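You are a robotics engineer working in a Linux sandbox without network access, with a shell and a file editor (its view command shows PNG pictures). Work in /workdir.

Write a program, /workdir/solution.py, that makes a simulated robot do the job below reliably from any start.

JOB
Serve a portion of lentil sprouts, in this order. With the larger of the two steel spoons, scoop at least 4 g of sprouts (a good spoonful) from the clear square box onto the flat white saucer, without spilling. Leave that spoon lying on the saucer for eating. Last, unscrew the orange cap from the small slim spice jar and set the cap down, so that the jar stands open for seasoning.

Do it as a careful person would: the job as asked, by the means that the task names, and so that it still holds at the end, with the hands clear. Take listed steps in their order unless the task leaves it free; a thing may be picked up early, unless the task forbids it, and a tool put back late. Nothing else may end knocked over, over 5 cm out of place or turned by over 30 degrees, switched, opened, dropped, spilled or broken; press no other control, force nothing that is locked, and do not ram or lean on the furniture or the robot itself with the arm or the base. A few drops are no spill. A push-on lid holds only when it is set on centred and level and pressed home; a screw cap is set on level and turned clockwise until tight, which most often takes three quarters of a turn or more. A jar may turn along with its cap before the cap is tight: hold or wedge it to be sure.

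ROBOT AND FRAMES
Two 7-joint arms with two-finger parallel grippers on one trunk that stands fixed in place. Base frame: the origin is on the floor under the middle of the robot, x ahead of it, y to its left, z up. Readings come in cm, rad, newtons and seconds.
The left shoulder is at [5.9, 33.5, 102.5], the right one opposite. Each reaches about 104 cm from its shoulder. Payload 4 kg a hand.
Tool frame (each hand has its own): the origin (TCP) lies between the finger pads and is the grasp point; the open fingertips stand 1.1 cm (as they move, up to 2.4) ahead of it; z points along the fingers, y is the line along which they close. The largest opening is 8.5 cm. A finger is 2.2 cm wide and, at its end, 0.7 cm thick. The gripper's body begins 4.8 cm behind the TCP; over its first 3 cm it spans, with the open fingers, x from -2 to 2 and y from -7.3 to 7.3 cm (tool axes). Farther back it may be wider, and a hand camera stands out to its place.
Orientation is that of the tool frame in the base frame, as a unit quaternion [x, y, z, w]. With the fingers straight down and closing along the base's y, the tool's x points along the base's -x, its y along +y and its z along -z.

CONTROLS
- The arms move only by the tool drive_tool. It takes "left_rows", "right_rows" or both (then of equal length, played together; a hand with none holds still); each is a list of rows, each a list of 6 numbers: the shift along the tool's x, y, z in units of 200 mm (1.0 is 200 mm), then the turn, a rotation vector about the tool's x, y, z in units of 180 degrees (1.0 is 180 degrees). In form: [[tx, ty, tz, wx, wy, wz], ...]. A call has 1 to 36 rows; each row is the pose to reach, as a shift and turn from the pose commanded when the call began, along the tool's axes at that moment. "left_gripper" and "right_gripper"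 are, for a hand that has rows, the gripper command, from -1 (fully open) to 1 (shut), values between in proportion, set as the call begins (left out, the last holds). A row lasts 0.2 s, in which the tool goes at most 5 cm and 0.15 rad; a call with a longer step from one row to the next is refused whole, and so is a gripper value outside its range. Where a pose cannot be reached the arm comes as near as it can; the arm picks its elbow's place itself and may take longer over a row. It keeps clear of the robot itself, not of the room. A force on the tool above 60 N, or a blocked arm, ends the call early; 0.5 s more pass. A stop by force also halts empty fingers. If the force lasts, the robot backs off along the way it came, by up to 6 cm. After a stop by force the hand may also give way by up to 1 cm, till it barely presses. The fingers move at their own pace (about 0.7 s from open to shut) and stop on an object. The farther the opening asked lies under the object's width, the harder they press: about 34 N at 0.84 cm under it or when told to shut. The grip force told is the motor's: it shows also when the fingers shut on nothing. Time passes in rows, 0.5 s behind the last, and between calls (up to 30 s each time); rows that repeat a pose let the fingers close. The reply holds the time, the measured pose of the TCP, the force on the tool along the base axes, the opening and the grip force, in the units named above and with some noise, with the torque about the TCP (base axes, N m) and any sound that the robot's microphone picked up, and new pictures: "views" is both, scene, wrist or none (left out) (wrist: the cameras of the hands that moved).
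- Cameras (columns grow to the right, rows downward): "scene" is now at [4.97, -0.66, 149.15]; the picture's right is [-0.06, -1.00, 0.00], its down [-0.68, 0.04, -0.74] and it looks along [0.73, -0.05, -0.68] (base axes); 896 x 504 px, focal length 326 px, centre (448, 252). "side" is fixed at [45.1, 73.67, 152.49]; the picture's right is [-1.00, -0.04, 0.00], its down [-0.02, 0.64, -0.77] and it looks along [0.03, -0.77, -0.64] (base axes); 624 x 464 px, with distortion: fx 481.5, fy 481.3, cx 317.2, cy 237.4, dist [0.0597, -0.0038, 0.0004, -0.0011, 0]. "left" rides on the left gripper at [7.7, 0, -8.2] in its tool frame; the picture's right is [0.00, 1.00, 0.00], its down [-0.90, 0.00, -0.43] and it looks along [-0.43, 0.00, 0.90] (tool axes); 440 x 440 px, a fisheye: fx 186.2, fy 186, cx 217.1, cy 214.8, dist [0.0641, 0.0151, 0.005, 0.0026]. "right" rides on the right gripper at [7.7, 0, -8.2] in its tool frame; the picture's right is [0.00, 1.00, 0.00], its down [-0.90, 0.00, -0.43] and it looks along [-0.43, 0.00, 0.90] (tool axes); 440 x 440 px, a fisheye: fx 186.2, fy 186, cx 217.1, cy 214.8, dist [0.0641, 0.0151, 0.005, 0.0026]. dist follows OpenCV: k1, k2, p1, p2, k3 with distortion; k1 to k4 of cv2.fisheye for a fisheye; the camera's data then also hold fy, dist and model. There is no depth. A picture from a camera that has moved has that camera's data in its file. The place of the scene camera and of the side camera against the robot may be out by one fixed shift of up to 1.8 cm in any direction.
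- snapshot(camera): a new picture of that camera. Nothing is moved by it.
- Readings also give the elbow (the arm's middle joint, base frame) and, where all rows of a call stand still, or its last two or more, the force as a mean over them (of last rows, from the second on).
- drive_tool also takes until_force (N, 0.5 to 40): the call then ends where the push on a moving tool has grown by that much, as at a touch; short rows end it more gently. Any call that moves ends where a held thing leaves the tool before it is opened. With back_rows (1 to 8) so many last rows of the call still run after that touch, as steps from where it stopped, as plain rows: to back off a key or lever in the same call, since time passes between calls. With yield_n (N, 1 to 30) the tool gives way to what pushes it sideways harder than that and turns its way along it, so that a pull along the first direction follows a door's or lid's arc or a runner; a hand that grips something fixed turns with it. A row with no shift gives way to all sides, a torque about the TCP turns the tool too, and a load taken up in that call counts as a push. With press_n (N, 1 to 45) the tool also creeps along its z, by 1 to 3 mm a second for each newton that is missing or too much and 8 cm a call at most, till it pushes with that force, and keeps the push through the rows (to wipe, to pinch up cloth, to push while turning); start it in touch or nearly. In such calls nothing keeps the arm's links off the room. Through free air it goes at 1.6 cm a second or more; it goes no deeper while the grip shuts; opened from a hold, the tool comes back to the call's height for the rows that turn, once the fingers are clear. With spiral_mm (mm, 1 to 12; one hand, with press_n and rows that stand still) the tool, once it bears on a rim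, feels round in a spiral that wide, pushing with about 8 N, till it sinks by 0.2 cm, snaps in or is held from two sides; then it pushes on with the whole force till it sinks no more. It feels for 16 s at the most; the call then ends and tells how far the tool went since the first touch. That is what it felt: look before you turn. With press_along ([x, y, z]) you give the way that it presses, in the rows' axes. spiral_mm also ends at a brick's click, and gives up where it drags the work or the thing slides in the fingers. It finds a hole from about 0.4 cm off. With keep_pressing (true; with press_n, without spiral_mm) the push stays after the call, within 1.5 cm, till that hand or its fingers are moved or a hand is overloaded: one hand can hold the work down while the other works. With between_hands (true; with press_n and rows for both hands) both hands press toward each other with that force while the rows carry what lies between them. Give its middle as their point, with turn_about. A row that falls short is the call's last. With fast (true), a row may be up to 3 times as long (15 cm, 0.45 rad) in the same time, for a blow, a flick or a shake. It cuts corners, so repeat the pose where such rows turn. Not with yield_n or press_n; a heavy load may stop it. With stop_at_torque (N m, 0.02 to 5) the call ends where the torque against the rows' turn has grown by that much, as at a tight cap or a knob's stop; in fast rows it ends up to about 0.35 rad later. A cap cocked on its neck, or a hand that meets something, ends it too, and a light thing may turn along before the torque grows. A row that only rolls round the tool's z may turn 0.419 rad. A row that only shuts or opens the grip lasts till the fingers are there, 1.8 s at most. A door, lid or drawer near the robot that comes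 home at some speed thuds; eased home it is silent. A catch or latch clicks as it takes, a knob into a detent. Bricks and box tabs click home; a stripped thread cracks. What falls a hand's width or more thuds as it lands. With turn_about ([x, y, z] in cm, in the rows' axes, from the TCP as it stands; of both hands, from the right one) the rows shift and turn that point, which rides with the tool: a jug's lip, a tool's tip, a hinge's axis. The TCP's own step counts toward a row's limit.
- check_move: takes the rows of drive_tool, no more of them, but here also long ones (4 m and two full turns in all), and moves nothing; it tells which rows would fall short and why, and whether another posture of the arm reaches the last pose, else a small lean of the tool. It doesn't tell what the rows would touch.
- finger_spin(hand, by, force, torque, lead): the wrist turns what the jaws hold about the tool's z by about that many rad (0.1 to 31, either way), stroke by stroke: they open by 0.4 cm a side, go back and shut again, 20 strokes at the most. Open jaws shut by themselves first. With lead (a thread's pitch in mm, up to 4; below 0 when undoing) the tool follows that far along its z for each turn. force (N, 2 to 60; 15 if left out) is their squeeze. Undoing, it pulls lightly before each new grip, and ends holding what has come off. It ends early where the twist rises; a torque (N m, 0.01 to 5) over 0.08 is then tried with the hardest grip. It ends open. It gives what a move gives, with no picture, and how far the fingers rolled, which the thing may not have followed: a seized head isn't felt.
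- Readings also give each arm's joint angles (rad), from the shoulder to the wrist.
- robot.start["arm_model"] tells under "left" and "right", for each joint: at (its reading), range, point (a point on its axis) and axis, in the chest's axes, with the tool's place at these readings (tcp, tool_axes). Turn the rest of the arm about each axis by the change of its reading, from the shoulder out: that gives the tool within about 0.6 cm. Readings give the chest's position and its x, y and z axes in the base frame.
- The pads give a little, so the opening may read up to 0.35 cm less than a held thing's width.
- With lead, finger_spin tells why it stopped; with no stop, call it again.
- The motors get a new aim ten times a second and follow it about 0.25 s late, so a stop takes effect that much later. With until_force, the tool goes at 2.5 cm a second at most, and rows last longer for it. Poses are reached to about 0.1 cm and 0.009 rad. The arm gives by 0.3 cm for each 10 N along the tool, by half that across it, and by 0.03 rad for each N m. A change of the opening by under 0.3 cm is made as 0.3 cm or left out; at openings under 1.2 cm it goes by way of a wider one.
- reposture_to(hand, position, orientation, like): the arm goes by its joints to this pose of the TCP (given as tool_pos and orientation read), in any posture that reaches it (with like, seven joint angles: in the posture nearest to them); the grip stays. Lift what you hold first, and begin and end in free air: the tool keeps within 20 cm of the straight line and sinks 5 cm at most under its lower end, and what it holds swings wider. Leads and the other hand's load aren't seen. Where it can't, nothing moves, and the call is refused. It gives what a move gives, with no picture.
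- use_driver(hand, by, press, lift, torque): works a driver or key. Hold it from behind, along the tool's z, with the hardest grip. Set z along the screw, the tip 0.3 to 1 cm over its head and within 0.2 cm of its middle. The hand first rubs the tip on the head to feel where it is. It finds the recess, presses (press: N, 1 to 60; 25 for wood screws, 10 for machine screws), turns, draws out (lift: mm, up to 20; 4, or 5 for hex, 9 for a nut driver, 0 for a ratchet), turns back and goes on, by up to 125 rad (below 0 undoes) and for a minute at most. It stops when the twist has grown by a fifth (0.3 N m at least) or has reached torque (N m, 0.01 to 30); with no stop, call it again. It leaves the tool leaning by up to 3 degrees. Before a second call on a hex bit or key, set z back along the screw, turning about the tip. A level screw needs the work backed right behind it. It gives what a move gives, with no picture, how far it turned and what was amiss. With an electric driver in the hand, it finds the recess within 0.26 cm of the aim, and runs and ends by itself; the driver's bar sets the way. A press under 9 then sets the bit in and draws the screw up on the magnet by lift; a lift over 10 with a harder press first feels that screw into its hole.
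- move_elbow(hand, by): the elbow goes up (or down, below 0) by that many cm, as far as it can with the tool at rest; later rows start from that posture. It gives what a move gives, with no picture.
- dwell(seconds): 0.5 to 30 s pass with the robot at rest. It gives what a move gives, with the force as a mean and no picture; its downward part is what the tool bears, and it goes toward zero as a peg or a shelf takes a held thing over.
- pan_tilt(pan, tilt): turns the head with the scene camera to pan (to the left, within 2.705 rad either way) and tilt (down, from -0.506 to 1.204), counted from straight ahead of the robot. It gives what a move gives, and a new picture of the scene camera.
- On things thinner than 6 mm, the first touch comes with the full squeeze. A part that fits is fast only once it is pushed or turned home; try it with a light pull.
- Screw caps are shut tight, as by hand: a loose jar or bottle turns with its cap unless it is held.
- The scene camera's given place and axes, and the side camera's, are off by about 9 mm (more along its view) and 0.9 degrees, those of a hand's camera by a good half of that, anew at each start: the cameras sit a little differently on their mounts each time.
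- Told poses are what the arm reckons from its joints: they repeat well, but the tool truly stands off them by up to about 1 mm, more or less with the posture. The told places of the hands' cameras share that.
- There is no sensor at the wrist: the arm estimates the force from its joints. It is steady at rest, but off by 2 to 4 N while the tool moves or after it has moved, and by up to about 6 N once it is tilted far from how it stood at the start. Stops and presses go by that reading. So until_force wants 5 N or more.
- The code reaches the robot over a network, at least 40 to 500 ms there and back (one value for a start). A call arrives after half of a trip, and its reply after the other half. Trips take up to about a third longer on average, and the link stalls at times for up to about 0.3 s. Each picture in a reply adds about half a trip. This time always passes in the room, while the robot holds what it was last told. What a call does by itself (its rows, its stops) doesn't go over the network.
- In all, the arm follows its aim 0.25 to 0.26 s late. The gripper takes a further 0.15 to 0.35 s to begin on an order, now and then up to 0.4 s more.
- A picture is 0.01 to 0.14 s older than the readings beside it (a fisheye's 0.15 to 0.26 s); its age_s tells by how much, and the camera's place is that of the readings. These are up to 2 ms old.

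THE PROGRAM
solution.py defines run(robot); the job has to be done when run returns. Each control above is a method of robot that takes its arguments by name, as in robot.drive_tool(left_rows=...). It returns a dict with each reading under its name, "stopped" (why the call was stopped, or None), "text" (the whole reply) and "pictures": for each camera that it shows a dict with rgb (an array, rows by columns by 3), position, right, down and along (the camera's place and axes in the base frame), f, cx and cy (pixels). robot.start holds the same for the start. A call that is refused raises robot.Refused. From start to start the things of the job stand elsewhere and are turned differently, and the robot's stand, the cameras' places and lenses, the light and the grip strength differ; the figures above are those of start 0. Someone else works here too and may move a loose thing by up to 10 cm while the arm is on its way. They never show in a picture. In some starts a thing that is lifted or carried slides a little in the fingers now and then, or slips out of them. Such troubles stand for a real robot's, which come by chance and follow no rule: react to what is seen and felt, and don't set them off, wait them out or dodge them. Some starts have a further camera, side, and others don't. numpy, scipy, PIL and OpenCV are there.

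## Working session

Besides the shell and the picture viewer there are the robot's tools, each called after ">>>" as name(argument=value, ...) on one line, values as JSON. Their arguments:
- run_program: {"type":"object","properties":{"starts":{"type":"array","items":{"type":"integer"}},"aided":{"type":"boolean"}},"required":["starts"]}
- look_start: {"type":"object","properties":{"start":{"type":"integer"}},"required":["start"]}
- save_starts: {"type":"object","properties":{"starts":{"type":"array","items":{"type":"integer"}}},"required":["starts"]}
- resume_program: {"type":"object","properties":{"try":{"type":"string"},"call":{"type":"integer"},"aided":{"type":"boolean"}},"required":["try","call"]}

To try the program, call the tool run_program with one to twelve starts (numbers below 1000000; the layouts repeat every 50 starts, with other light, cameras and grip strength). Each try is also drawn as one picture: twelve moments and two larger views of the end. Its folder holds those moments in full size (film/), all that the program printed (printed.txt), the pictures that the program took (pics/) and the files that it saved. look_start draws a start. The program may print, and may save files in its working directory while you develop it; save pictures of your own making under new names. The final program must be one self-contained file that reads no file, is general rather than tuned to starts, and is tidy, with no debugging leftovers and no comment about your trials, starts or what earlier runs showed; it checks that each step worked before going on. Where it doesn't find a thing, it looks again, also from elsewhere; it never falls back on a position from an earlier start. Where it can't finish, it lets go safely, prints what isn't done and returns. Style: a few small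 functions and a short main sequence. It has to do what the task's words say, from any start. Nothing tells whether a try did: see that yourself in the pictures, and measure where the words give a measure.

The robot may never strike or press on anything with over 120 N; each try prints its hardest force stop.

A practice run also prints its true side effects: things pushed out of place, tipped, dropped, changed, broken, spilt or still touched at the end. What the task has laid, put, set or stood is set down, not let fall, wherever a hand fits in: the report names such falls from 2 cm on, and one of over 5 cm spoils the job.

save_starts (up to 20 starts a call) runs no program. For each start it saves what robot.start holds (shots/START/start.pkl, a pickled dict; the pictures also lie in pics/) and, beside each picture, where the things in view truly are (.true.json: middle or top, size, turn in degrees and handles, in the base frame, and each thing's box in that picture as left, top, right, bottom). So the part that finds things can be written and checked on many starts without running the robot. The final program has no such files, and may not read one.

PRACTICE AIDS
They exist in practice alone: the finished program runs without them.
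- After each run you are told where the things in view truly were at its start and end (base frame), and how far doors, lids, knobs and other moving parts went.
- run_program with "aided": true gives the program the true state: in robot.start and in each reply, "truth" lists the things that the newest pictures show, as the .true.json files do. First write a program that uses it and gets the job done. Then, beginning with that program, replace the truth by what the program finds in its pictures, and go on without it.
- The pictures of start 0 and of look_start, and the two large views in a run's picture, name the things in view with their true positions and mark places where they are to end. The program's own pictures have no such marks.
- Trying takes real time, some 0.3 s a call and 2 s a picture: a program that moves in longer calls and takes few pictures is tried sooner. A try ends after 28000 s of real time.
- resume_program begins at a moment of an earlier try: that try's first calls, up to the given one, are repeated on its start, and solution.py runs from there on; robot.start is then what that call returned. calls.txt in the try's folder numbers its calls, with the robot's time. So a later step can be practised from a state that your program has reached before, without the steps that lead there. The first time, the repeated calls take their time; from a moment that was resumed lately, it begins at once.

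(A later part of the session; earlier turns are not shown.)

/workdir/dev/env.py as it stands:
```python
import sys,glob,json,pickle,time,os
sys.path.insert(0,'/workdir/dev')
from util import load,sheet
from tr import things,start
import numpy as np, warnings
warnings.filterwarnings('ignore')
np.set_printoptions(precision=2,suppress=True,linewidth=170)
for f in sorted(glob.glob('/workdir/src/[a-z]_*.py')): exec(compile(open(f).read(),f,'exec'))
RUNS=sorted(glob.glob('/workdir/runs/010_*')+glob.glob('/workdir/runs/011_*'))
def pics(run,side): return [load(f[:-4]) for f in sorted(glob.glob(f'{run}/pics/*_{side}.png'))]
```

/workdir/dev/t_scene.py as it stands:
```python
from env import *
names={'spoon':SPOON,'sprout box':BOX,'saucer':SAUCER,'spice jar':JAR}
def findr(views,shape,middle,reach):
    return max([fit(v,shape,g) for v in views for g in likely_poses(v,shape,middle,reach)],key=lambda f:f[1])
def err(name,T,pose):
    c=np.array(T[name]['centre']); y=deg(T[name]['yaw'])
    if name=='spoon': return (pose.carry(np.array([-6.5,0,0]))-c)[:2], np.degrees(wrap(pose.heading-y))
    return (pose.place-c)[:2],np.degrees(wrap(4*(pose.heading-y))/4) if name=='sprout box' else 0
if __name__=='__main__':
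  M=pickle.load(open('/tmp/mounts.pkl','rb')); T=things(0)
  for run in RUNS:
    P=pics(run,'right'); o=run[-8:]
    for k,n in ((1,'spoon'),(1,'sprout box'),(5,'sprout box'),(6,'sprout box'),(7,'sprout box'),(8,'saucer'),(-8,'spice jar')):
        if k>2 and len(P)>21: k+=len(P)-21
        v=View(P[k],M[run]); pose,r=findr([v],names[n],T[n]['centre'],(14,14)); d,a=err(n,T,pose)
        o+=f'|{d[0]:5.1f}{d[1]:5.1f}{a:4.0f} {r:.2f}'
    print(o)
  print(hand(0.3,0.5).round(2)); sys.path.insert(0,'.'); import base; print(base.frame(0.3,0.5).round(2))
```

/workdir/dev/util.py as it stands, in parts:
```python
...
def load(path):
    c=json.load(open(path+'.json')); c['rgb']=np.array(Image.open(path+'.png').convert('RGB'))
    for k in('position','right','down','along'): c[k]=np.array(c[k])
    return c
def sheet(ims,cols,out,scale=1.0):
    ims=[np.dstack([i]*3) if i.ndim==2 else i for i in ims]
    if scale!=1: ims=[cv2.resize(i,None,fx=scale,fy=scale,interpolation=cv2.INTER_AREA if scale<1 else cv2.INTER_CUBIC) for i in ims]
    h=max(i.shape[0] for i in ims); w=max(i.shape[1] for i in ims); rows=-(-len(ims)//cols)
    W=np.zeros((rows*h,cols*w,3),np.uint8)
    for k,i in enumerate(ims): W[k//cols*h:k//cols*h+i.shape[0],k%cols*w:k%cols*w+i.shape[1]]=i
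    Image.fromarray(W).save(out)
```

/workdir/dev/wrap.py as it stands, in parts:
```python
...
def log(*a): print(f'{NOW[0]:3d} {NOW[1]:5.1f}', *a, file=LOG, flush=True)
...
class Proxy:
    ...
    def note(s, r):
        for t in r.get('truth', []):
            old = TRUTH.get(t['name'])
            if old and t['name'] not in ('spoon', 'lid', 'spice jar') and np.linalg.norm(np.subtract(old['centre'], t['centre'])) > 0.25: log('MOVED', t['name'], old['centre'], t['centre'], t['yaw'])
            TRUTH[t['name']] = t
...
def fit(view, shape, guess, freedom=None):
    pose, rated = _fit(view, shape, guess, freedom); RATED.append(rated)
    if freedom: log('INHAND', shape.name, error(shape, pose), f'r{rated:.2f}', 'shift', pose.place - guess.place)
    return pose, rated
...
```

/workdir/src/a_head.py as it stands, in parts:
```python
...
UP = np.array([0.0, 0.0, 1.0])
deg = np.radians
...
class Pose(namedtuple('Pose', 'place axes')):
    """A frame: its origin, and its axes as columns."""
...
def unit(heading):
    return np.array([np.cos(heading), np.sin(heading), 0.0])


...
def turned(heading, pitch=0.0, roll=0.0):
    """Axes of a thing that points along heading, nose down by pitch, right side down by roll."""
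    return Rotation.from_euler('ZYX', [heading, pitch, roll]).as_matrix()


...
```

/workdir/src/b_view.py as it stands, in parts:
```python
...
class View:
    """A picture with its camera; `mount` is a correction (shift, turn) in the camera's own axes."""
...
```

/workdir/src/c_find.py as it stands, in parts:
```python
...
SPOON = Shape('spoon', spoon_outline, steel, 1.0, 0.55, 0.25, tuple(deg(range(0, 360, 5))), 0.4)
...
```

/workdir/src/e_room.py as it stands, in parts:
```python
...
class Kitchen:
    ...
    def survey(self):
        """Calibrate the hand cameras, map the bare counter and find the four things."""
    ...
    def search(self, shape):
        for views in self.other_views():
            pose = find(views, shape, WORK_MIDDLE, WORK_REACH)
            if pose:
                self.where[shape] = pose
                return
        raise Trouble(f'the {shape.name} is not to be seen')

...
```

View /tmp/a.png

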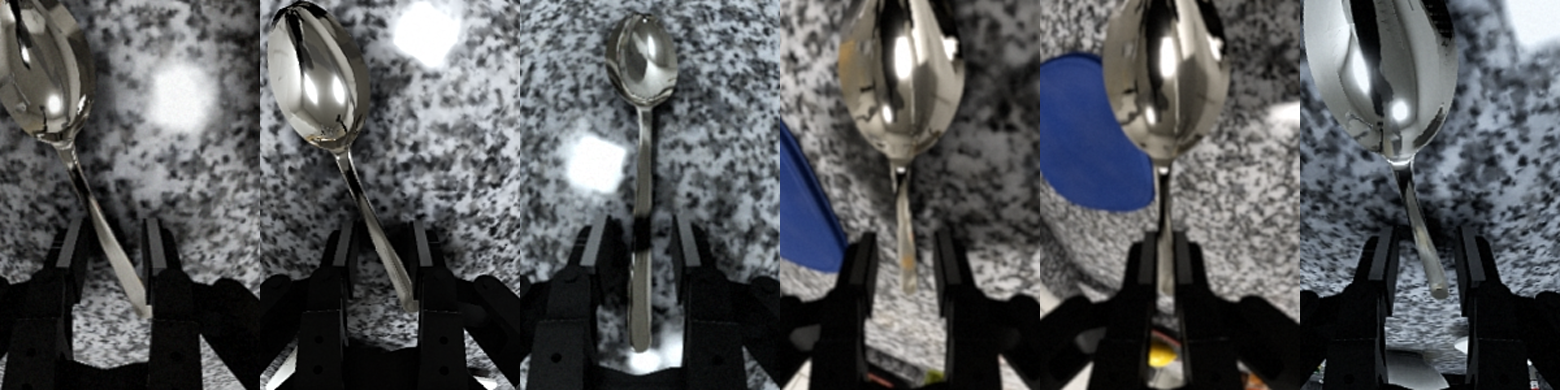

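```bash
cd /workdir && for s in 13 23 3; do echo == $s; grep -e check -e 'PLAN spoon' runs/012_start$s/log.txt | cut -c10-150 | uniq -c | head -8; done; grep -v -e check runs/012_start36/log.txt | sed -n '/PLAN jar/,$p' | cut -c1-140
```

```text
== 13
      6    check right hand would fall short: row 3, 4, 7, 8 (row 3: joint 6, 7 at its end (1 is at the shoulder); short by 0.4
      2    check right hand would fall short: row 3, 4, 7, 8 (row 3: joint 6, 7 at its end (1 is at the shoulder); short by 0.5
      4    check right hand would fall short: row 3, 4, 7, 8 (row 3: joint 6, 7 at its end (1 is at the shoulder); short by 0.3
      1    check right hand would fall short: row 7, 8 (row 7: joint 6, 7 at its end (1 is at the shoulder); short by 1.7 cm an
      1    check right hand would fall short: row 7, 8 (row 7: joint 6, 7 at its end (1 is at the shoulder); short by 1.0 cm an
      1    check right hand would fall short: row 7, 8 (row 7: joint 6, 7 at its end (1 is at the shoulder); short by 2.6 cm an
      1    check right hand would fall short: row 7, 8 (row 7: joint 6, 7 at its end (1 is at the shoulder); short by 2.0 cm an
      1    check right hand would fall short: row 7, 8 (row 7: joint 6, 7 at its end (1 is at the shoulder); short by 2.6 cm an
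== 23
      2    check right hand would fall short: row 3, 4, 5, 6 (row 3: joint 6, 7 at its end (1 is at the shoulder); short by 0.8
      2    check right hand would fall short: row 3, 4, 5, 6 (row 3: joint 6, 7 at its end (1 is at the shoulder); short by 0.9
      4    check right hand would fall short: row 4, 5, 6, 7 (row 4: joint 7 at its end (1 is at the shoulder); short by 0.4 cm
      2    check right hand would fall short: row 3, 4, 5, 6 (row 3: joint 6, 7 at its end (1 is at the shoulder); short by 1.0
      2    check right hand would fall short: row 3, 4, 5, 6 (row 3: joint 6, 7 at its end (1 is at the shoulder); short by 1.1
      2    check right hand would fall short: row 3, 4, 5, 6 (row 3: joint 7 at its end (1 is at the shoulder); short by 0.7 cm
      2    check right hand would fall short: row 3, 4, 5, 6 (row 3: joint 7 at its end (1 is at the shoulder); short by 0.8 cm
      2    check right hand would fall short: row 3, 4, 5, 6 (row 3: joint 6, 7 at its end (1 is at the shoulder); short by 0.6
== 3
      1  PLAN spoon [-8.06 -0.07  2.58] [-0.24  0.04 -0.97] (array([ 54., -44.,  90.]), -37)
      1  PLAN spoon [-9.97  0.    2.63] [ 0.48 -0.   -0.88] None
 91 190.0 PLAN jar 75 room 3.6
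 92 193.9 MOVED lemon [95.5, 34.3, 95.8] [91.3, 39.7, 95.8] -10.0
 92 193.9   go r 15 [ 66.45   9.58 103.03] w 6.04 F [-1. -0. -7.] Tz -0.17 q [0.32 0.31 0.97] el 116  
 93 193.9 MOVED lemon [91.3, 39.7, 95.8] [95.5, 34.3, 95.8] 50.0
 93 193.9 MOVED lemon [95.5, 34.3, 95.8] [91.3, 39.7, 95.8] -10.0
 93 193.9 LOOK spice jar off 0.3 true [68.5, 17.3, 99.4] y68.0 t0 err [ 0.12 -0.23  0.  ] r0.78 n1
 94 196.0 MOVED lemon [91.3, 39.7, 95.8] [95.5, 34.3, 95.8] 50.0
 94 196.0 MOVED lemon [95.5, 34.3, 95.8] [91.3, 39.7, 95.8] -10.0
 94 196.0   go r 5 [67.42 12.77 96.99] w 6.04 F [-1. -1. -5.] Tz -0.28 q [0.35 0.26 1.02] el 111  
 95 196.0 MOVED lemon [91.3, 39.7, 95.8] [95.5, 34.3, 95.8] 50.0
 95 196.0 MOVED lemon [95.5, 34.3, 95.8] [91.3, 39.7, 95.8] -10.0
 95 196.0 LOOK spice jar off 0.1 true [68.5, 17.3, 99.4] y68.0 t0 err [ 0.18 -0.27  0.  ] r0.83 n1
 96 198.0 MOVED lemon [91.3, 39.7, 95.8] [95.5, 34.3, 95.8] 50.0
 96 198.0 MOVED lemon [95.5, 34.3, 95.8] [91.3, 39.7, 95.8] -10.0
 96 198.0   go r 4 [68.44 16.33 94.3 ] w 6.04 F [ 0.  0. -5.] Tz -0.08 q [0.37 0.24 1.04] el 109  
 97 198.0 MOVED lemon [91.3, 39.7, 95.8] [95.5, 34.3, 95.8] 50.0
 97 198.0 MOVED lemon [95.5, 34.3, 95.8] [91.3, 39.7, 95.8] -10.0
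 97 198.0 LOOK spice jar off 0.1 true [68.5, 17.3, 99.4] y68.0 t0 err [ 0.23 -0.25  0.  ] r0.90 n1
 98 200.8 MOVED lemon [91.3, 39.7, 95.8] [95.5, 34.3, 95.8] 50.0
 98 200.8 MOVED lemon [95.5, 34.3, 95.8] [91.3, 39.7, 95.8] -10.0
 98 200.8   go r 3 [68.42 16.33 94.34] w 4.26 F [-1.  0. -5.] Tz -0.21 q [0.37 0.24 1.04] el 109  
 99 202.7 MOVED lemon [91.3, 39.7, 95.8] [95.5, 34.3, 95.8] 50.0
 99 202.7 MOVED lemon [95.5, 34.3, 95.8] [91.3, 39.7, 95.8] -10.0
 99 202.7   go r 6 [ 68.41  16.35 103.32] w 4.26 F [-1. -2. -7.] Tz -0.2 q [0.31 0.33 0.95] el 116  
100 205.0   go r 8 [ 51.74   5.21 103.29] w 4.26 F [ 0. -0. -6.] Tz -0.04 q [ 0.29 -0.04  0.88] el 123  
101 208.5   go l 12 [ 45.97  19.97 116.  ] w 6.04 F [-0.  1. -2.] Tz 0.17 q [-0.07  1.69 -0.86] el 143  
102 208.5 INHAND spice jar true [52.0, 6.2, 108.4] y67.0 t0 err [ 0.25  0.14 -0.39] r0.94 shift [ 0.25  0.34 -0.39]
103 210.8   go l 5 [ 52.17   6.33 114.62] w 6.04 F [-1.  0.  0.] Tz 0.16 q [-0.12  1.82 -1.07] el 138  
104 210.8 INHAND spice jar true [52.0, 6.2, 108.4] y67.0 t0 err [ 0.19 -0.03 -0.3 ] r0.96 shift [ 0.19  0.17 -0.3 ]
105 212.8   go l 5 [ 52.15   6.13 109.51] w 6.04 F [ 1.  0. -1.] Tz 0.05 q [-0.11  1.64 -1.06] el 138  
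106 214.8   go l 3 [ 52.14   6.2  109.54] w 3.88 F [-1.  2.  2.] Tz 0.06 q [-0.11  1.64 -1.07] el 138  
107 218.5   go l 15 [ 52.15   6.2  109.62] w 3.88 F [-4.  6.  2.] Tz -0.07 q [-0.27  1.68 -2.35] el 138  
108 220.6   go l 3 [ 52.11   6.19 109.62] w 5.28 F [-1.  4. -1.] Tz 0.04 q [-0.26  1.68 -2.36] el 138  
109 222.6   go l 5 [ 52.2    6.14 109.56] w 5.28 F [ 1. -0. -1.] Tz 0.11 q [ 0.32  1.67 -1.33] el 137  
110 224.8   go l 3 [ 52.13   6.21 109.6 ] w 3.88 F [-0.  2.  1.] Tz 0.1 q [ 0.32  1.68 -1.33] el 137  
111 226.9   go l 7 [ 52.12   6.2  109.68] w 3.88 F [0. 5. 1.] Tz 0.05 q [-0.24  1.67 -2.38] el 138  
112 228.6   go l 3 [ 52.24   6.12 109.65] w 5.28 F [ 2.  1. -2.] Tz 0.0 q [-0.25  1.67 -2.37] el 138  
113 230.6   go l 5 [ 52.22   6.17 109.66] w 5.28 F [-1. -0.  2.] Tz 0.17 q [ 0.34  1.68 -1.34] el 137  
114 232.5   go l 3 [ 52.18   6.2  109.66] w 3.91 F [-2.  2.  4.] Tz 0.16 q [ 0.34  1.69 -1.34] el 137  
115 234.7   go l 7 [ 52.15   6.25 109.76] w 3.91 F [-1.  3.  1.] Tz 0.04 q [-0.27  1.68 -2.36] el 138  
116 236.4   go l 3 [ 52.15   6.13 109.76] w 5.28 F [0. 1. 0.] Tz 0.13 q [-0.26  1.67 -2.36] el 138  
117 238.3   go l 5 [ 52.18   6.17 109.71] w 5.28 F [ 1. -0. -0.] Tz 0.19 q [ 0.31  1.67 -1.33] el 137  
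118 240.1   go l 3 [ 52.15   6.23 109.74] w 3.91 F [-0.  2.  0.] Tz 0.15 q [ 0.31  1.68 -1.33] el 137  
119 242.2   go l 7 [ 52.16   6.23 109.82] w 3.91 F [-2.  1.  2.] Tz 0.15 q [-0.25  1.66 -2.38] el 138  
120 244.5   go l 8 [ 52.17   6.1  111.29] w 3.91 F [-0.  2.  0.] Tz 0.04 q [-0.25  1.71 -2.38] el 138  
121 246.0   go l 4 [ 52.21   6.13 115.23] w 3.91 F [ 2.  1. -2.] Tz 0.01 q [-0.27  1.86 -2.4 ] el 137  
121 246.0 PLAN cap [38.  36.  92.3]
122 249.0   go l 10 [ 37.9   35.95 112.24] w 3.91 F [0. 2. 2.] Tz 0.07 q [ 0.    1.53 -1.47] el 145  
123 251.9   go l 11 [37.93 36.   94.03] w 3.91 F [ 1.  1. -1.] Tz 0.2 q [-0.11  0.93 -1.35] el 144  
124 254.3   go l 10 [37.91 35.94 92.24] w 3.91 F [ 0.  1. -0.] Tz 0.06 q [-0.15  0.87 -1.31] el 144 stopped in row 8 (left hand): the force 
125 256.1   go l 3 [38.   35.96 92.27] w 5.47 F [ 1.  2. -1.] Tz 0.12 q [-0.15  0.87 -1.31] el 143  
126 257.8   go l 5 [ 37.93  35.93 106.02] w 5.47 F [-1.  2. -0.] Tz 0.2 q [-0.01  1.33 -1.46] el 144  
127 262.3   go l 19 [ 30.09  50.09 113.99] w 5.47 F [-0.  0.  0.] Tz 0.0 q [0.09 1.59 1.4 ] el 144  
128 264.7 MOVED lemon [91.3, 39.7, 95.8] [95.5, 34.3, 95.8] 50.0
128 264.7 MOVED lemon [95.5, 34.3, 95.8] [91.3, 39.7, 95.8] -10.0
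128 264.7   go r 8 [ 68.48  16.29 103.28] w 4.26 F [-1.  0. -7.] Tz -0.29 q [0.33 0.32 0.93] el 116  
129 266.4 MOVED lemon [91.3, 39.7, 95.8] [95.5, 34.3, 95.8] 50.0
129 266.4 MOVED lemon [95.5, 34.3, 95.8] [91.3, 39.7, 95.8] -10.0
129 266.4   go r 5 [68.45 16.36 96.05] w 4.26 F [-1.  0. -7.] Tz -0.28 q [0.37 0.25 1.01] el 110  
130 269.0 MOVED lemon [91.3, 39.7, 95.8] [95.5, 34.3, 95.8] 50.0
130 269.0 MOVED lemon [95.5, 34.3, 95.8] [91.3, 39.7, 95.8] -10.0
130 269.0   go r 10 [68.49 16.35 94.33] w 4.26 F [-1.  0. -6.] Tz -0.35 q [0.39 0.24 1.03] el 109 stopped in row 9 (right hand): the force o
131 270.9 MOVED lemon [91.3, 39.7, 95.8] [95.5, 34.3, 95.8] 50.0
131 270.9 MOVED lemon [95.5, 34.3, 95.8] [91.3, 39.7, 95.8] -10.0
131 270.9   go r 3 [68.49 16.35 94.33] w 6.04 F [-1.  0. -6.] Tz -0.35 q [0.39 0.24 1.03] el 109  
132 273.2 MOVED lemon [91.3, 39.7, 95.8] [95.5, 34.3, 95.8] 50.0
132 273.2 MOVED lemon [95.5, 34.3, 95.8] [91.3, 39.7, 95.8] -10.0
132 273.2   go r 8 [ 66.63   9.28 103.  ] w 6.04 F [-1.  0. -6.] Tz -0.31 q [0.33 0.32 0.96] el 116  
133 274.5 MOVED lemon [91.3, 39.7, 95.8] [95.5, 34.3, 95.8] 50.0
133 274.5 MOVED lemon [95.5, 34.3, 95.8] [91.3, 39.7, 95.8] -10.0
133 274.5   go r 3 [ 66.61   9.25 110.03] w 6.04 F [-2.  0. -6.] Tz -0.43 q [0.28 0.41 0.9 ] el 120  
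133 274.5 END {'spoon': ([42.8, 24.5, 91.9], 26.0, 6), 'sprout box': ([46.0, 1.8, 93.3], -90.0, 0), 'saucer': ([47.0, 25.0, 90.9], -4.0, 0),
```

View /workdir/runs/012_start36/film.png

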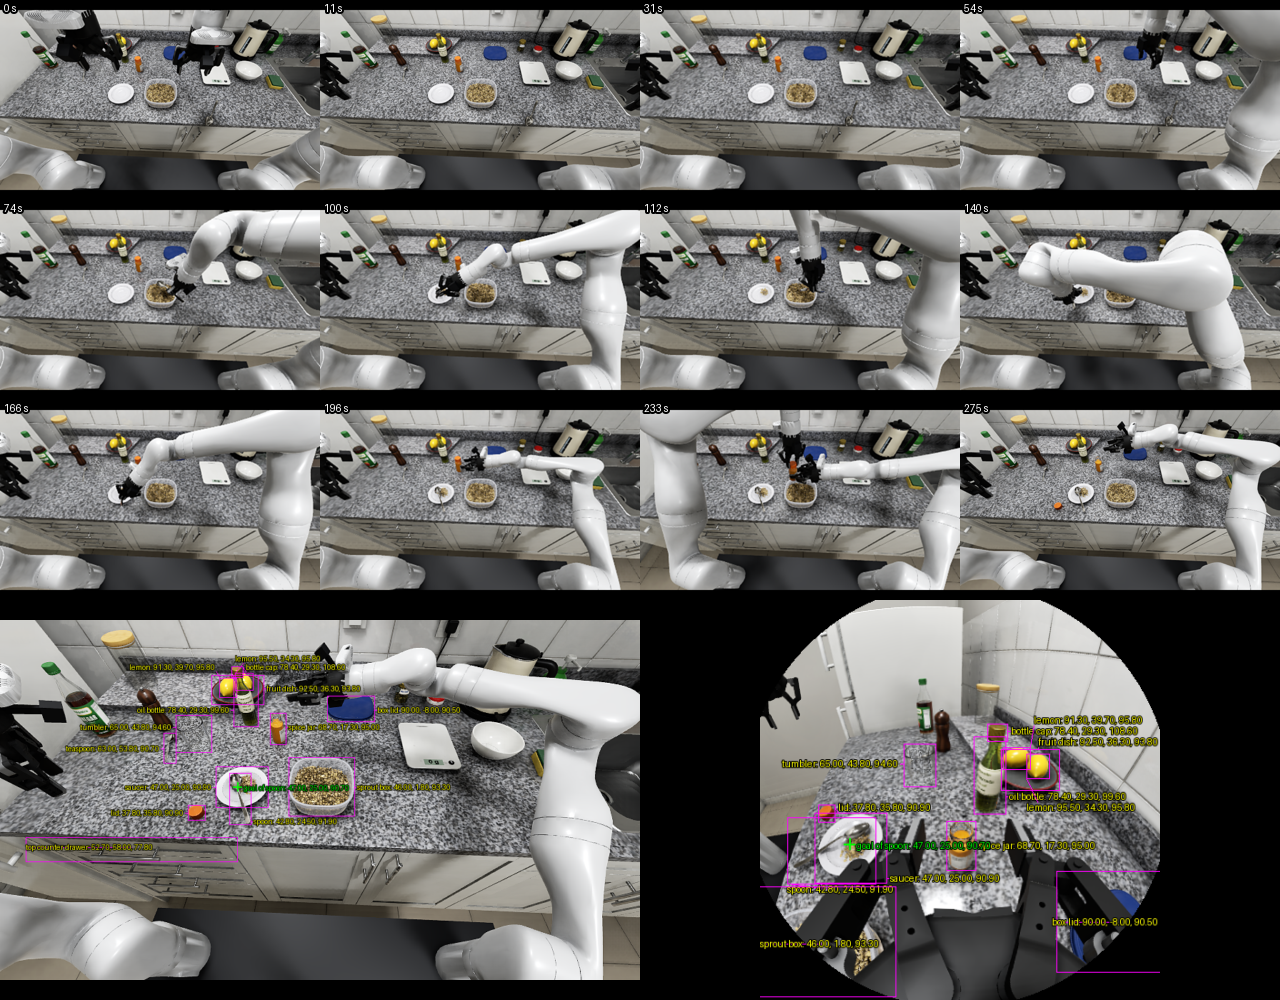

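```bash
cd /workdir && sed -i "s/if old and t\['name'\] not in ('spoon', 'lid', 'spice jar')/if old and t['name'] not in ('spoon', 'lid', 'spice jar', 'lemon')/" dev/wrap.py && cd dev && cat > t_roll.py <<'EOF'
from t_scene import *
import re
def mount(run,side='right'): return pickle.load(open(run+'/survey.pkl','rb'))[side]
def logged(run,tags):
    """pictures of the right hand paired with log lines"""
    L=[l for l in open(run+'/log.txt') if re.search('LOOK|INHAND|GRAMS',l)]
    P=pics(run,'right'); return [(p,l) for p,l in zip(P[len(P)-len(L):],L) if re.search(tags,l)]
def truepose(l):
    m=re.search(r'true \[(.*?)\] y(\S+) t(\d+)',l); c=np.array(eval(m[1])); y=deg(float(m[2]))
    return Pose(c+6.5*unit(y)-0.9*UP,turned(y)),int(m[3])
if __name__=='__main__':
  ims=[]
  for run in sorted(glob.glob('/workdir/runs/012*')):
    o=run[-7:]
    for p,l in logged(run,'(LOOK|INHAND) spoon'):
        v=View(p,mount(run)); g,t=truepose(l)
        pose,r=fit(v,SPOON,g,[.5,.5,0,0.3,0,0.05]); o+=f' | {"H" if "INHAND" in l else ""}t{t}:{np.degrees(np.arcsin(pose.axes[2,1])):.0f} r{r:.1f}'
    print(o)
    ims+=[p['rgb'][40:280,110:350] for p,l in logged(run,'GRAMS')]
  sheet(ims,6,'/tmp/a.png',1.1)
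EOF
python3 t_roll.py; grep GRAMS ../runs/012_start3/log.txt
```

```text
start10 | t0:7 r0.5 | t17:16 r0.6 | t17:13 r1.1 | t17:27 r0.7 | t17:15 r0.8 | Ht17:7 r0.7
start13 | t0:-5 r0.5 | t0:-2 r0.6 | t0:1 r0.5
start23 | t0:-2 r1.0 | t0:-3 r1.0 | t0:3 r1.0
start28 | t0:1 r0.9 | t17:28 r0.0 | t17:4 r0.9 | t17:15 r1.2 | t17:12 r1.1 | t17:13 r1.1
_start3 | t0:-6 r1.1 | t0:-5 r1.2 | t0:-1 r1.0 | Ht11:-3 r0.0 | t17:15 r0.9 | t17:16 r1.1 | t17:17 r1.1 | Ht17:9 r0.8
start36 | t0:2 r1.1 | t0:1 r1.0 | t0:-3 r0.9 | Ht0:-1 r0.8
 62 119.0 GRAMS 3.77 area 12.6
 78 152.4 GRAMS 5.3 area 17.7
 94 185.9 GRAMS 6.28 area 20.9
```

View /tmp/a.png

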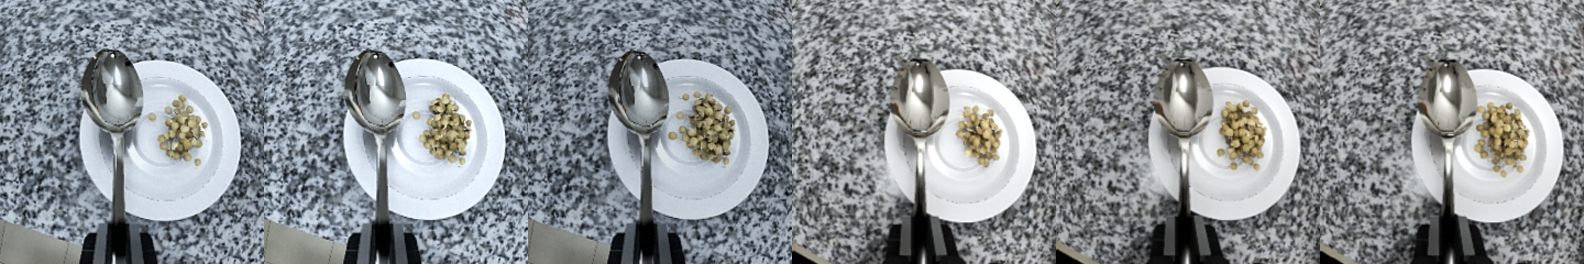

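```bash
cd /workdir && cat src/a_head.py src/b_view.py src/c_find.py
```

```text
"""Serve lentil sprouts on the saucer, leave the spoon there and open the spice jar.

Lengths are in cm, angles in rad, places in the robot's base frame.
"""
import itertools
from collections import namedtuple

import cv2
import numpy as np
from scipy.ndimage import distance_transform_edt, map_coordinates
from scipy.optimize import least_squares
from scipy.spatial.transform import Rotation

TOP = 90.0                                   # height of the counter
WORK_MIDDLE, WORK_REACH = (60, 0), (32, 58)  # the part of it that is searched
UP = np.array([0.0, 0.0, 1.0])
deg = np.radians


class Trouble(Exception):
    """A step has not worked."""


class Pose(namedtuple('Pose', 'place axes')):
    """A frame: its origin, and its axes as columns."""

    def moved(self, by):
        return Pose(self.place + by, self.axes)

    def __matmul__(self, inner):
        return Pose(self.place + self.axes @ inner.place, self.axes @ inner.axes)

    def inverse(self):
        return Pose(-self.axes.T @ self.place, self.axes.T)

    def carry(self, points):
        return self.place + points @ self.axes.T

    @property
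    def heading(self):
        return np.arctan2(self.axes[1, 0], self.axes[0, 0])


def unit(heading):
    return np.array([np.cos(heading), np.sin(heading), 0.0])


def at(place, height):
    """The point that lies `height` over the counter at `place`."""
    return np.array([place[0], place[1], TOP + height])


def apart(a, b):
    return np.hypot(a[0] - b[0], a[1] - b[1])


def wrap(angle):
    return (angle + np.pi) % (2 * np.pi) - np.pi


def turned(heading, pitch=0.0, roll=0.0):
    """Axes of a thing that points along heading, nose down by pitch, right side down by roll."""
    return Rotation.from_euler('ZYX', [heading, pitch, roll]).as_matrix()


def hand(heading, lean=0.0):
    """Tool axes with the camera on the side of heading and the fingers leaning that way from straight down."""
    return turned(heading, -lean, np.pi)


def ring(radius, count=48):
    return radius * np.array([unit(a) for a in np.arange(count) * 2 * np.pi / count])


# ---------------------------------------------------------------- pictures

class View:
    """A picture with its camera; `mount` is a correction (shift, turn) in the camera's own axes."""

    def __init__(self, picture, mount=np.zeros(6)):
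        self.picture = picture
        self.place, self.axes = camera_pose(picture, mount)
        self.rgb = np.asarray(picture['rgb'], np.float32)
        self.size = self.rgb.shape[1::-1]
        smooth = cv2.GaussianBlur(self.rgb, (0, 0), 3)
        self.clear = np.ones(self.rgb.shape[:2], np.float32)
        stone = np.nanmedian(self.sample(smooth, grid((64, 0), (22, 45), 1.0, 0.0)), axis=(0, 1))
        lit = ((smooth / stone).max(2) > 0.3).astype(np.uint8)
        self.clear = cv2.erode(lit, np.ones((5, 5))).astype(np.float32)
        colour = cv2.GaussianBlur(self.rgb, (0, 0), 0.8) / stone
        red, green, blue = np.log(colour + 0.08).transpose(2, 0, 1)
        self.light = colour.mean(2)                  # 1 is the counter's brightness
        self.pale = colour.min(2)
        self.warm = (red + green) / 2 - blue         # 0 is the counter's tint
        self.red = red - green

    def project(self, points):
        lens = self.picture
        x, y, z = np.moveaxis((points - self.place) @ self.axes.T, -1, 0)
        if lens.get('model') == 'fisheye':
            across = np.hypot(x, y) + 1e-9
            angle = np.arctan2(across, z)
            scale = angle * np.polyval([*lens['dist'][::-1], 1], angle ** 2) / across
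        else:
            scale = 1 / np.maximum(z, 1e-3)
        return lens['f'] * x * scale + lens['cx'], lens.get('fy', lens['f']) * y * scale + lens['cy']

    def sample(self, image, points):
        """The image's values at points in the room; nan where the camera can't see them."""
        if image.ndim == 3:
            return np.stack([self.sample(image[..., k], points) for k in range(3)], -1)
        u, v = self.project(points)
        seen = map_coordinates(self.clear, [v, u], order=0) > 0
        return np.where(seen, map_coordinates(image, [v, u], order=1), np.nan)


def camera_pose(picture, mount):
    axes = np.array([picture['right'], picture['down'], picture['along']], float)
    return picture['position'] + mount[:3] @ axes, Rotation.from_rotvec(mount[3:]).as_matrix() @ axes


def grid(middle, reach, step, height):
    """A level grid of points, indexed by x and then y."""
    x, y = (middle[k] + step * np.arange(-int(reach[k] / step), int(reach[k] / step) + 1) for k in (0, 1))
    return np.stack(np.broadcast_arrays(x[:, None], y[None, :], TOP + height), -1)


def stone_matches(one, other, middle, step=0.125, half=14, search=20):
    """Pairs of places where two views put the same patch of the counter's pattern."""
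    points = grid(middle, (24, 24), step, 0.0)
    a, b = (view.sample(view.light, points).astype(np.float32) for view in (one, other))
    wide = half + search
    for i, j in itertools.product(range(wide, len(a) - wide, 2 * half), repeat=2):
        patch = a[i - half:i + half + 1, j - half:j + half + 1]
        area = b[i - wide:i + wide + 1, j - wide:j + wide + 1]
        if np.isnan(patch).any() or np.isnan(area).mean() > 0.2 or patch.std() < 0.06:
            continue
        fit = cv2.matchTemplate(np.nan_to_num(area, nan=1.0), patch, cv2.TM_CCOEFF_NORMED)
        m, n = np.unravel_index(fit.argmax(), fit.shape)
        if fit[m, n] > 0.6 and 0 < min(m, n) and max(m, n) < 2 * search:
            peak = [0.5 * (lo - hi) / (lo - 2 * mid + hi) for lo, mid, hi in (fit[m - 1:m + 2, n], fit[m, n - 1:n + 2])]
            yield points[i, j], points[i, j] + step * np.array([m - search + peak[0], n - search + peak[1], 0])


def calibrate(pictures, middle):
    """How a hand camera truly sits: the mount with which its pictures of the counter agree."""
    def on_counter(picture, rays, mount):
        place, axes = camera_pose(picture, mount)
        rays = rays @ axes
        return (place + rays * (TOP - place[2]) / rays[:, 2:])[:, :2]

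    mount = np.zeros(6)
    for _ in range(2):
        pairs = []
        for one, other in itertools.combinations([View(picture, mount) for picture in pictures], 2):
            found = np.reshape(list(stone_matches(one, other, middle)), (-1, 2, 3))
            pairs.append([(view.picture, (found[:, k] - view.place) @ view.axes.T)
                          for k, view in enumerate((one, other))])

        def misfit(guess):
            gaps = [(on_counter(*a, guess) - on_counter(*b, guess)).ravel() for a, b in pairs]
            return np.concatenate(gaps + [guess * [0.1, 0.1, 0.1, 6, 6, 6]])
        result = least_squares(misfit, mount, loss='soft_l1', f_scale=0.2, x_scale=[1, 1, 1, 0.02, 0.02, 0.02])
        result = least_squares(misfit, result.x, loss='cauchy', f_scale=0.05, x_scale=[1, 1, 1, 0.02, 0.02, 0.02])
        mount = result.x
    return mount, int((np.abs(result.fun) < 0.1).sum() // 2)


# ---------------------------------------------------------------- finding things

def spoon_outline(eye):
    """Edge points and outward normals of the large spoon; its origin lies under the middle of the bowl."""
    around = ring(1.0, 28)[np.r_[11:-1:-1, 27:16:-1]]
    along = np.linspace(-15.2, -4.0, 12)
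    half = np.interp(along, [-16, -11.5, -6.5], [0.6, 0.55, 0.35])
    height = np.interp(along, [-16, -9.2, -4.5], [0.3, 0.9, 1.6])
    left, outward = np.c_[along, half, height], around * [1.95, 2.95, 0]
    points = np.vstack([left, around * [2.95, 1.95, 0] + 1.3 * UP, left[::-1] * [1, -1, 1]])
    outward /= np.linalg.norm(outward, axis=1, keepdims=True)
    return points, np.vstack([[[0, 1, 0]] * 12, outward, [[0, -1, 0]] * 12])


def drum_outline(radius, low, high):
    """The outline of an upright cylinder as an eye sees it."""
    def outline(eye):
        normals = ring(1.0)
        return radius * normals + np.where(normals @ eye > radius, low, high)[:, None] * UP, normals
    return outline


def steel(view):
    return np.clip(view.warm / 0.1, -0.5, 1.2)


def sprouts(view):
    return np.clip((view.warm - 0.08) / 0.2, 0, 1)


def china(view):
    return np.clip((view.pale - 1) / 0.4, 0, 1)


def orange(view):
    """Strong on the cap's top and on the spice, strongest on the cap's ribbed side."""
    hue = np.minimum(view.red, view.warm - view.red / 2)
    return np.clip((hue - 0.05) / 0.25, 0, 1) + np.clip((hue - 0.5) / 0.6, 0, 0.5)


# How a thing looks: its outline, the tint in which it stands out, the height of its outline, how far
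# to each side of the edge the tint is compared at first and at last, its headings, the least rating.
Shape = namedtuple('Shape', 'name outline tint height gap fine_gap headings need')
SPOON = Shape('spoon', spoon_outline, steel, 1.0, 0.55, 0.25, tuple(deg(range(0, 360, 5))), 0.4)
BOX = Shape('sprout box', drum_outline(8.3, 2.0, 3.0), sprouts, 2.5, 1.8, 0.9, (0.0,), 0.4)
SAUCER = Shape('saucer', drum_outline(7.5, 1.8, 1.8), china, 1.8, 1.0, 0.3, (0.0,), 0.4)
JAR = Shape('spice jar', drum_outline(1.95, 8.5, 10.3), orange, 9.4, 0.7, 0.15, (0.0,), 0.35)


def contrast(view, tint, points, normals, gap):
    """By how much the tint is stronger just inside each edge point than just outside it."""
    return view.sample(tint, points - gap * normals) - view.sample(tint, points + gap * normals)


def rating(contrasts):
    """How well an outline is borne out, judged by its weaker stretches."""
    if np.isnan(contrasts).mean() > 0.45:
        return 0.0
    stretches = [np.nanmean(part) for part in np.array_split(contrasts, 8) if not np.isnan(part).all()]
    return float(np.mean(sorted(stretches)[:5]))


def fit(view, shape, guess, freedom=None):
    """The pose near a guess that suits the picture best, and its rating.

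    `freedom` bounds the search: three shifts and three turns in the thing's own axes.
    """
    if freedom is None:
        freedom = [1.2 * shape.gap, 1.2 * shape.gap, 0, 0, 0, 0.1 * (len(shape.headings) > 1)]
    tint, pose = shape.tint(view), guess
    points, normals = shape.outline(guess.inverse().carry(view.place))
    pivot = points.mean(0)
    steps = np.array(list(itertools.product(*[np.linspace(-s, s, 5) if s else [0] for s in freedom])))
    for k in range(6):
        shifts, turns = steps[:, :3] / 2 ** k, Rotation.from_rotvec(steps[:, 3:] / 2 ** k).as_matrix()
        places, axes = pose.carry(shifts + pivot - turns @ pivot), pose.axes @ turns
        turning = axes.transpose(0, 2, 1)
        gap = max(shape.gap / 1.5 ** k, shape.fine_gap)
        best = np.nansum(contrast(view, tint, places[:, None] + points @ turning, normals @ turning, gap), 1).argmax()
        pose = Pose(places[best], axes[best])
    gap = (shape.gap + shape.fine_gap) / 2
    return pose, rating(contrast(view, tint, pose.carry(points), normals @ pose.axes.T, gap))


def likely_poses(view, shape, middle, reach, count=6):
    """Poses at which every quarter of the shape's outline roughly matches a top view of the picture."""
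    step = shape.gap / 2
    points, normals = shape.outline(np.zeros(3))
    size = int(np.linalg.norm(points[:, :2], axis=1).max() / step) + 5
    places = grid(middle, np.add(reach, size * step), step, shape.height)
    top_view = cv2.GaussianBlur(np.nan_to_num(view.sample(shape.tint(view), places)), (0, 0), 0.7)
    matches = []
    for heading in shape.headings:
        quarters = []
        for part in np.array_split(np.arange(len(points)), 4):
            kernel = np.zeros((2 * size + 1, 2 * size + 1), np.float32)
            for sign in (1, -1):
                cells = np.rint((points - sign * shape.gap * normals)[part] @ turned(heading).T / step).astype(int)
                np.add.at(kernel, (cells[:, 0] + size, cells[:, 1] + size), sign / len(part))
            quarters.append(cv2.filter2D(top_view, -1, kernel)[size:-size, size:-size])
        matches.append(np.sort(quarters, 0)[:3].mean(0))
    best, which, places = np.max(matches, 0), np.argmax(matches, 0), places[size:-size, size:-size]
    for _ in range(count):
        cell = np.unravel_index(best.argmax(), best.shape)
        yield Pose(at(places[cell], 0), turned(shape.headings[which[cell]]))
        best[np.linalg.norm(places - places[cell], axis=2) < 2.0] = -np.inf


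def find(views, shape, middle, reach):
    """The pose of a thing on the counter within reach of a place, from the view that shows it best; or None."""
    fits = [fit(view, shape, guess) for view in views for guess in likely_poses(view, shape, middle, reach)]
    pose, rated = max(fits, key=lambda found: found[1])
    return pose if rated >= shape.need else None


def bare_counter(views, step=0.2):
    """Where the counter is bare, which is where two views agree on its pattern: the grid and a mask."""
    points = grid(WORK_MIDDLE, WORK_REACH, step, 0.0)
    tops = [view.sample(view.light, points).astype(np.float32) for view in views]
    tops = [top - cv2.GaussianBlur(np.nan_to_num(top, nan=1.0), (0, 0), 4) for top in tops]
    bare = np.zeros(points.shape[:2], bool)
    for a, b in itertools.combinations(tops, 2):
        both, first, second = (cv2.GaussianBlur(product, (0, 0), 3) for product in (a * b, a * a, b * b))
        bare |= both > 0.6 * np.sqrt(first * second) + 0.0005
    return points, bare
```

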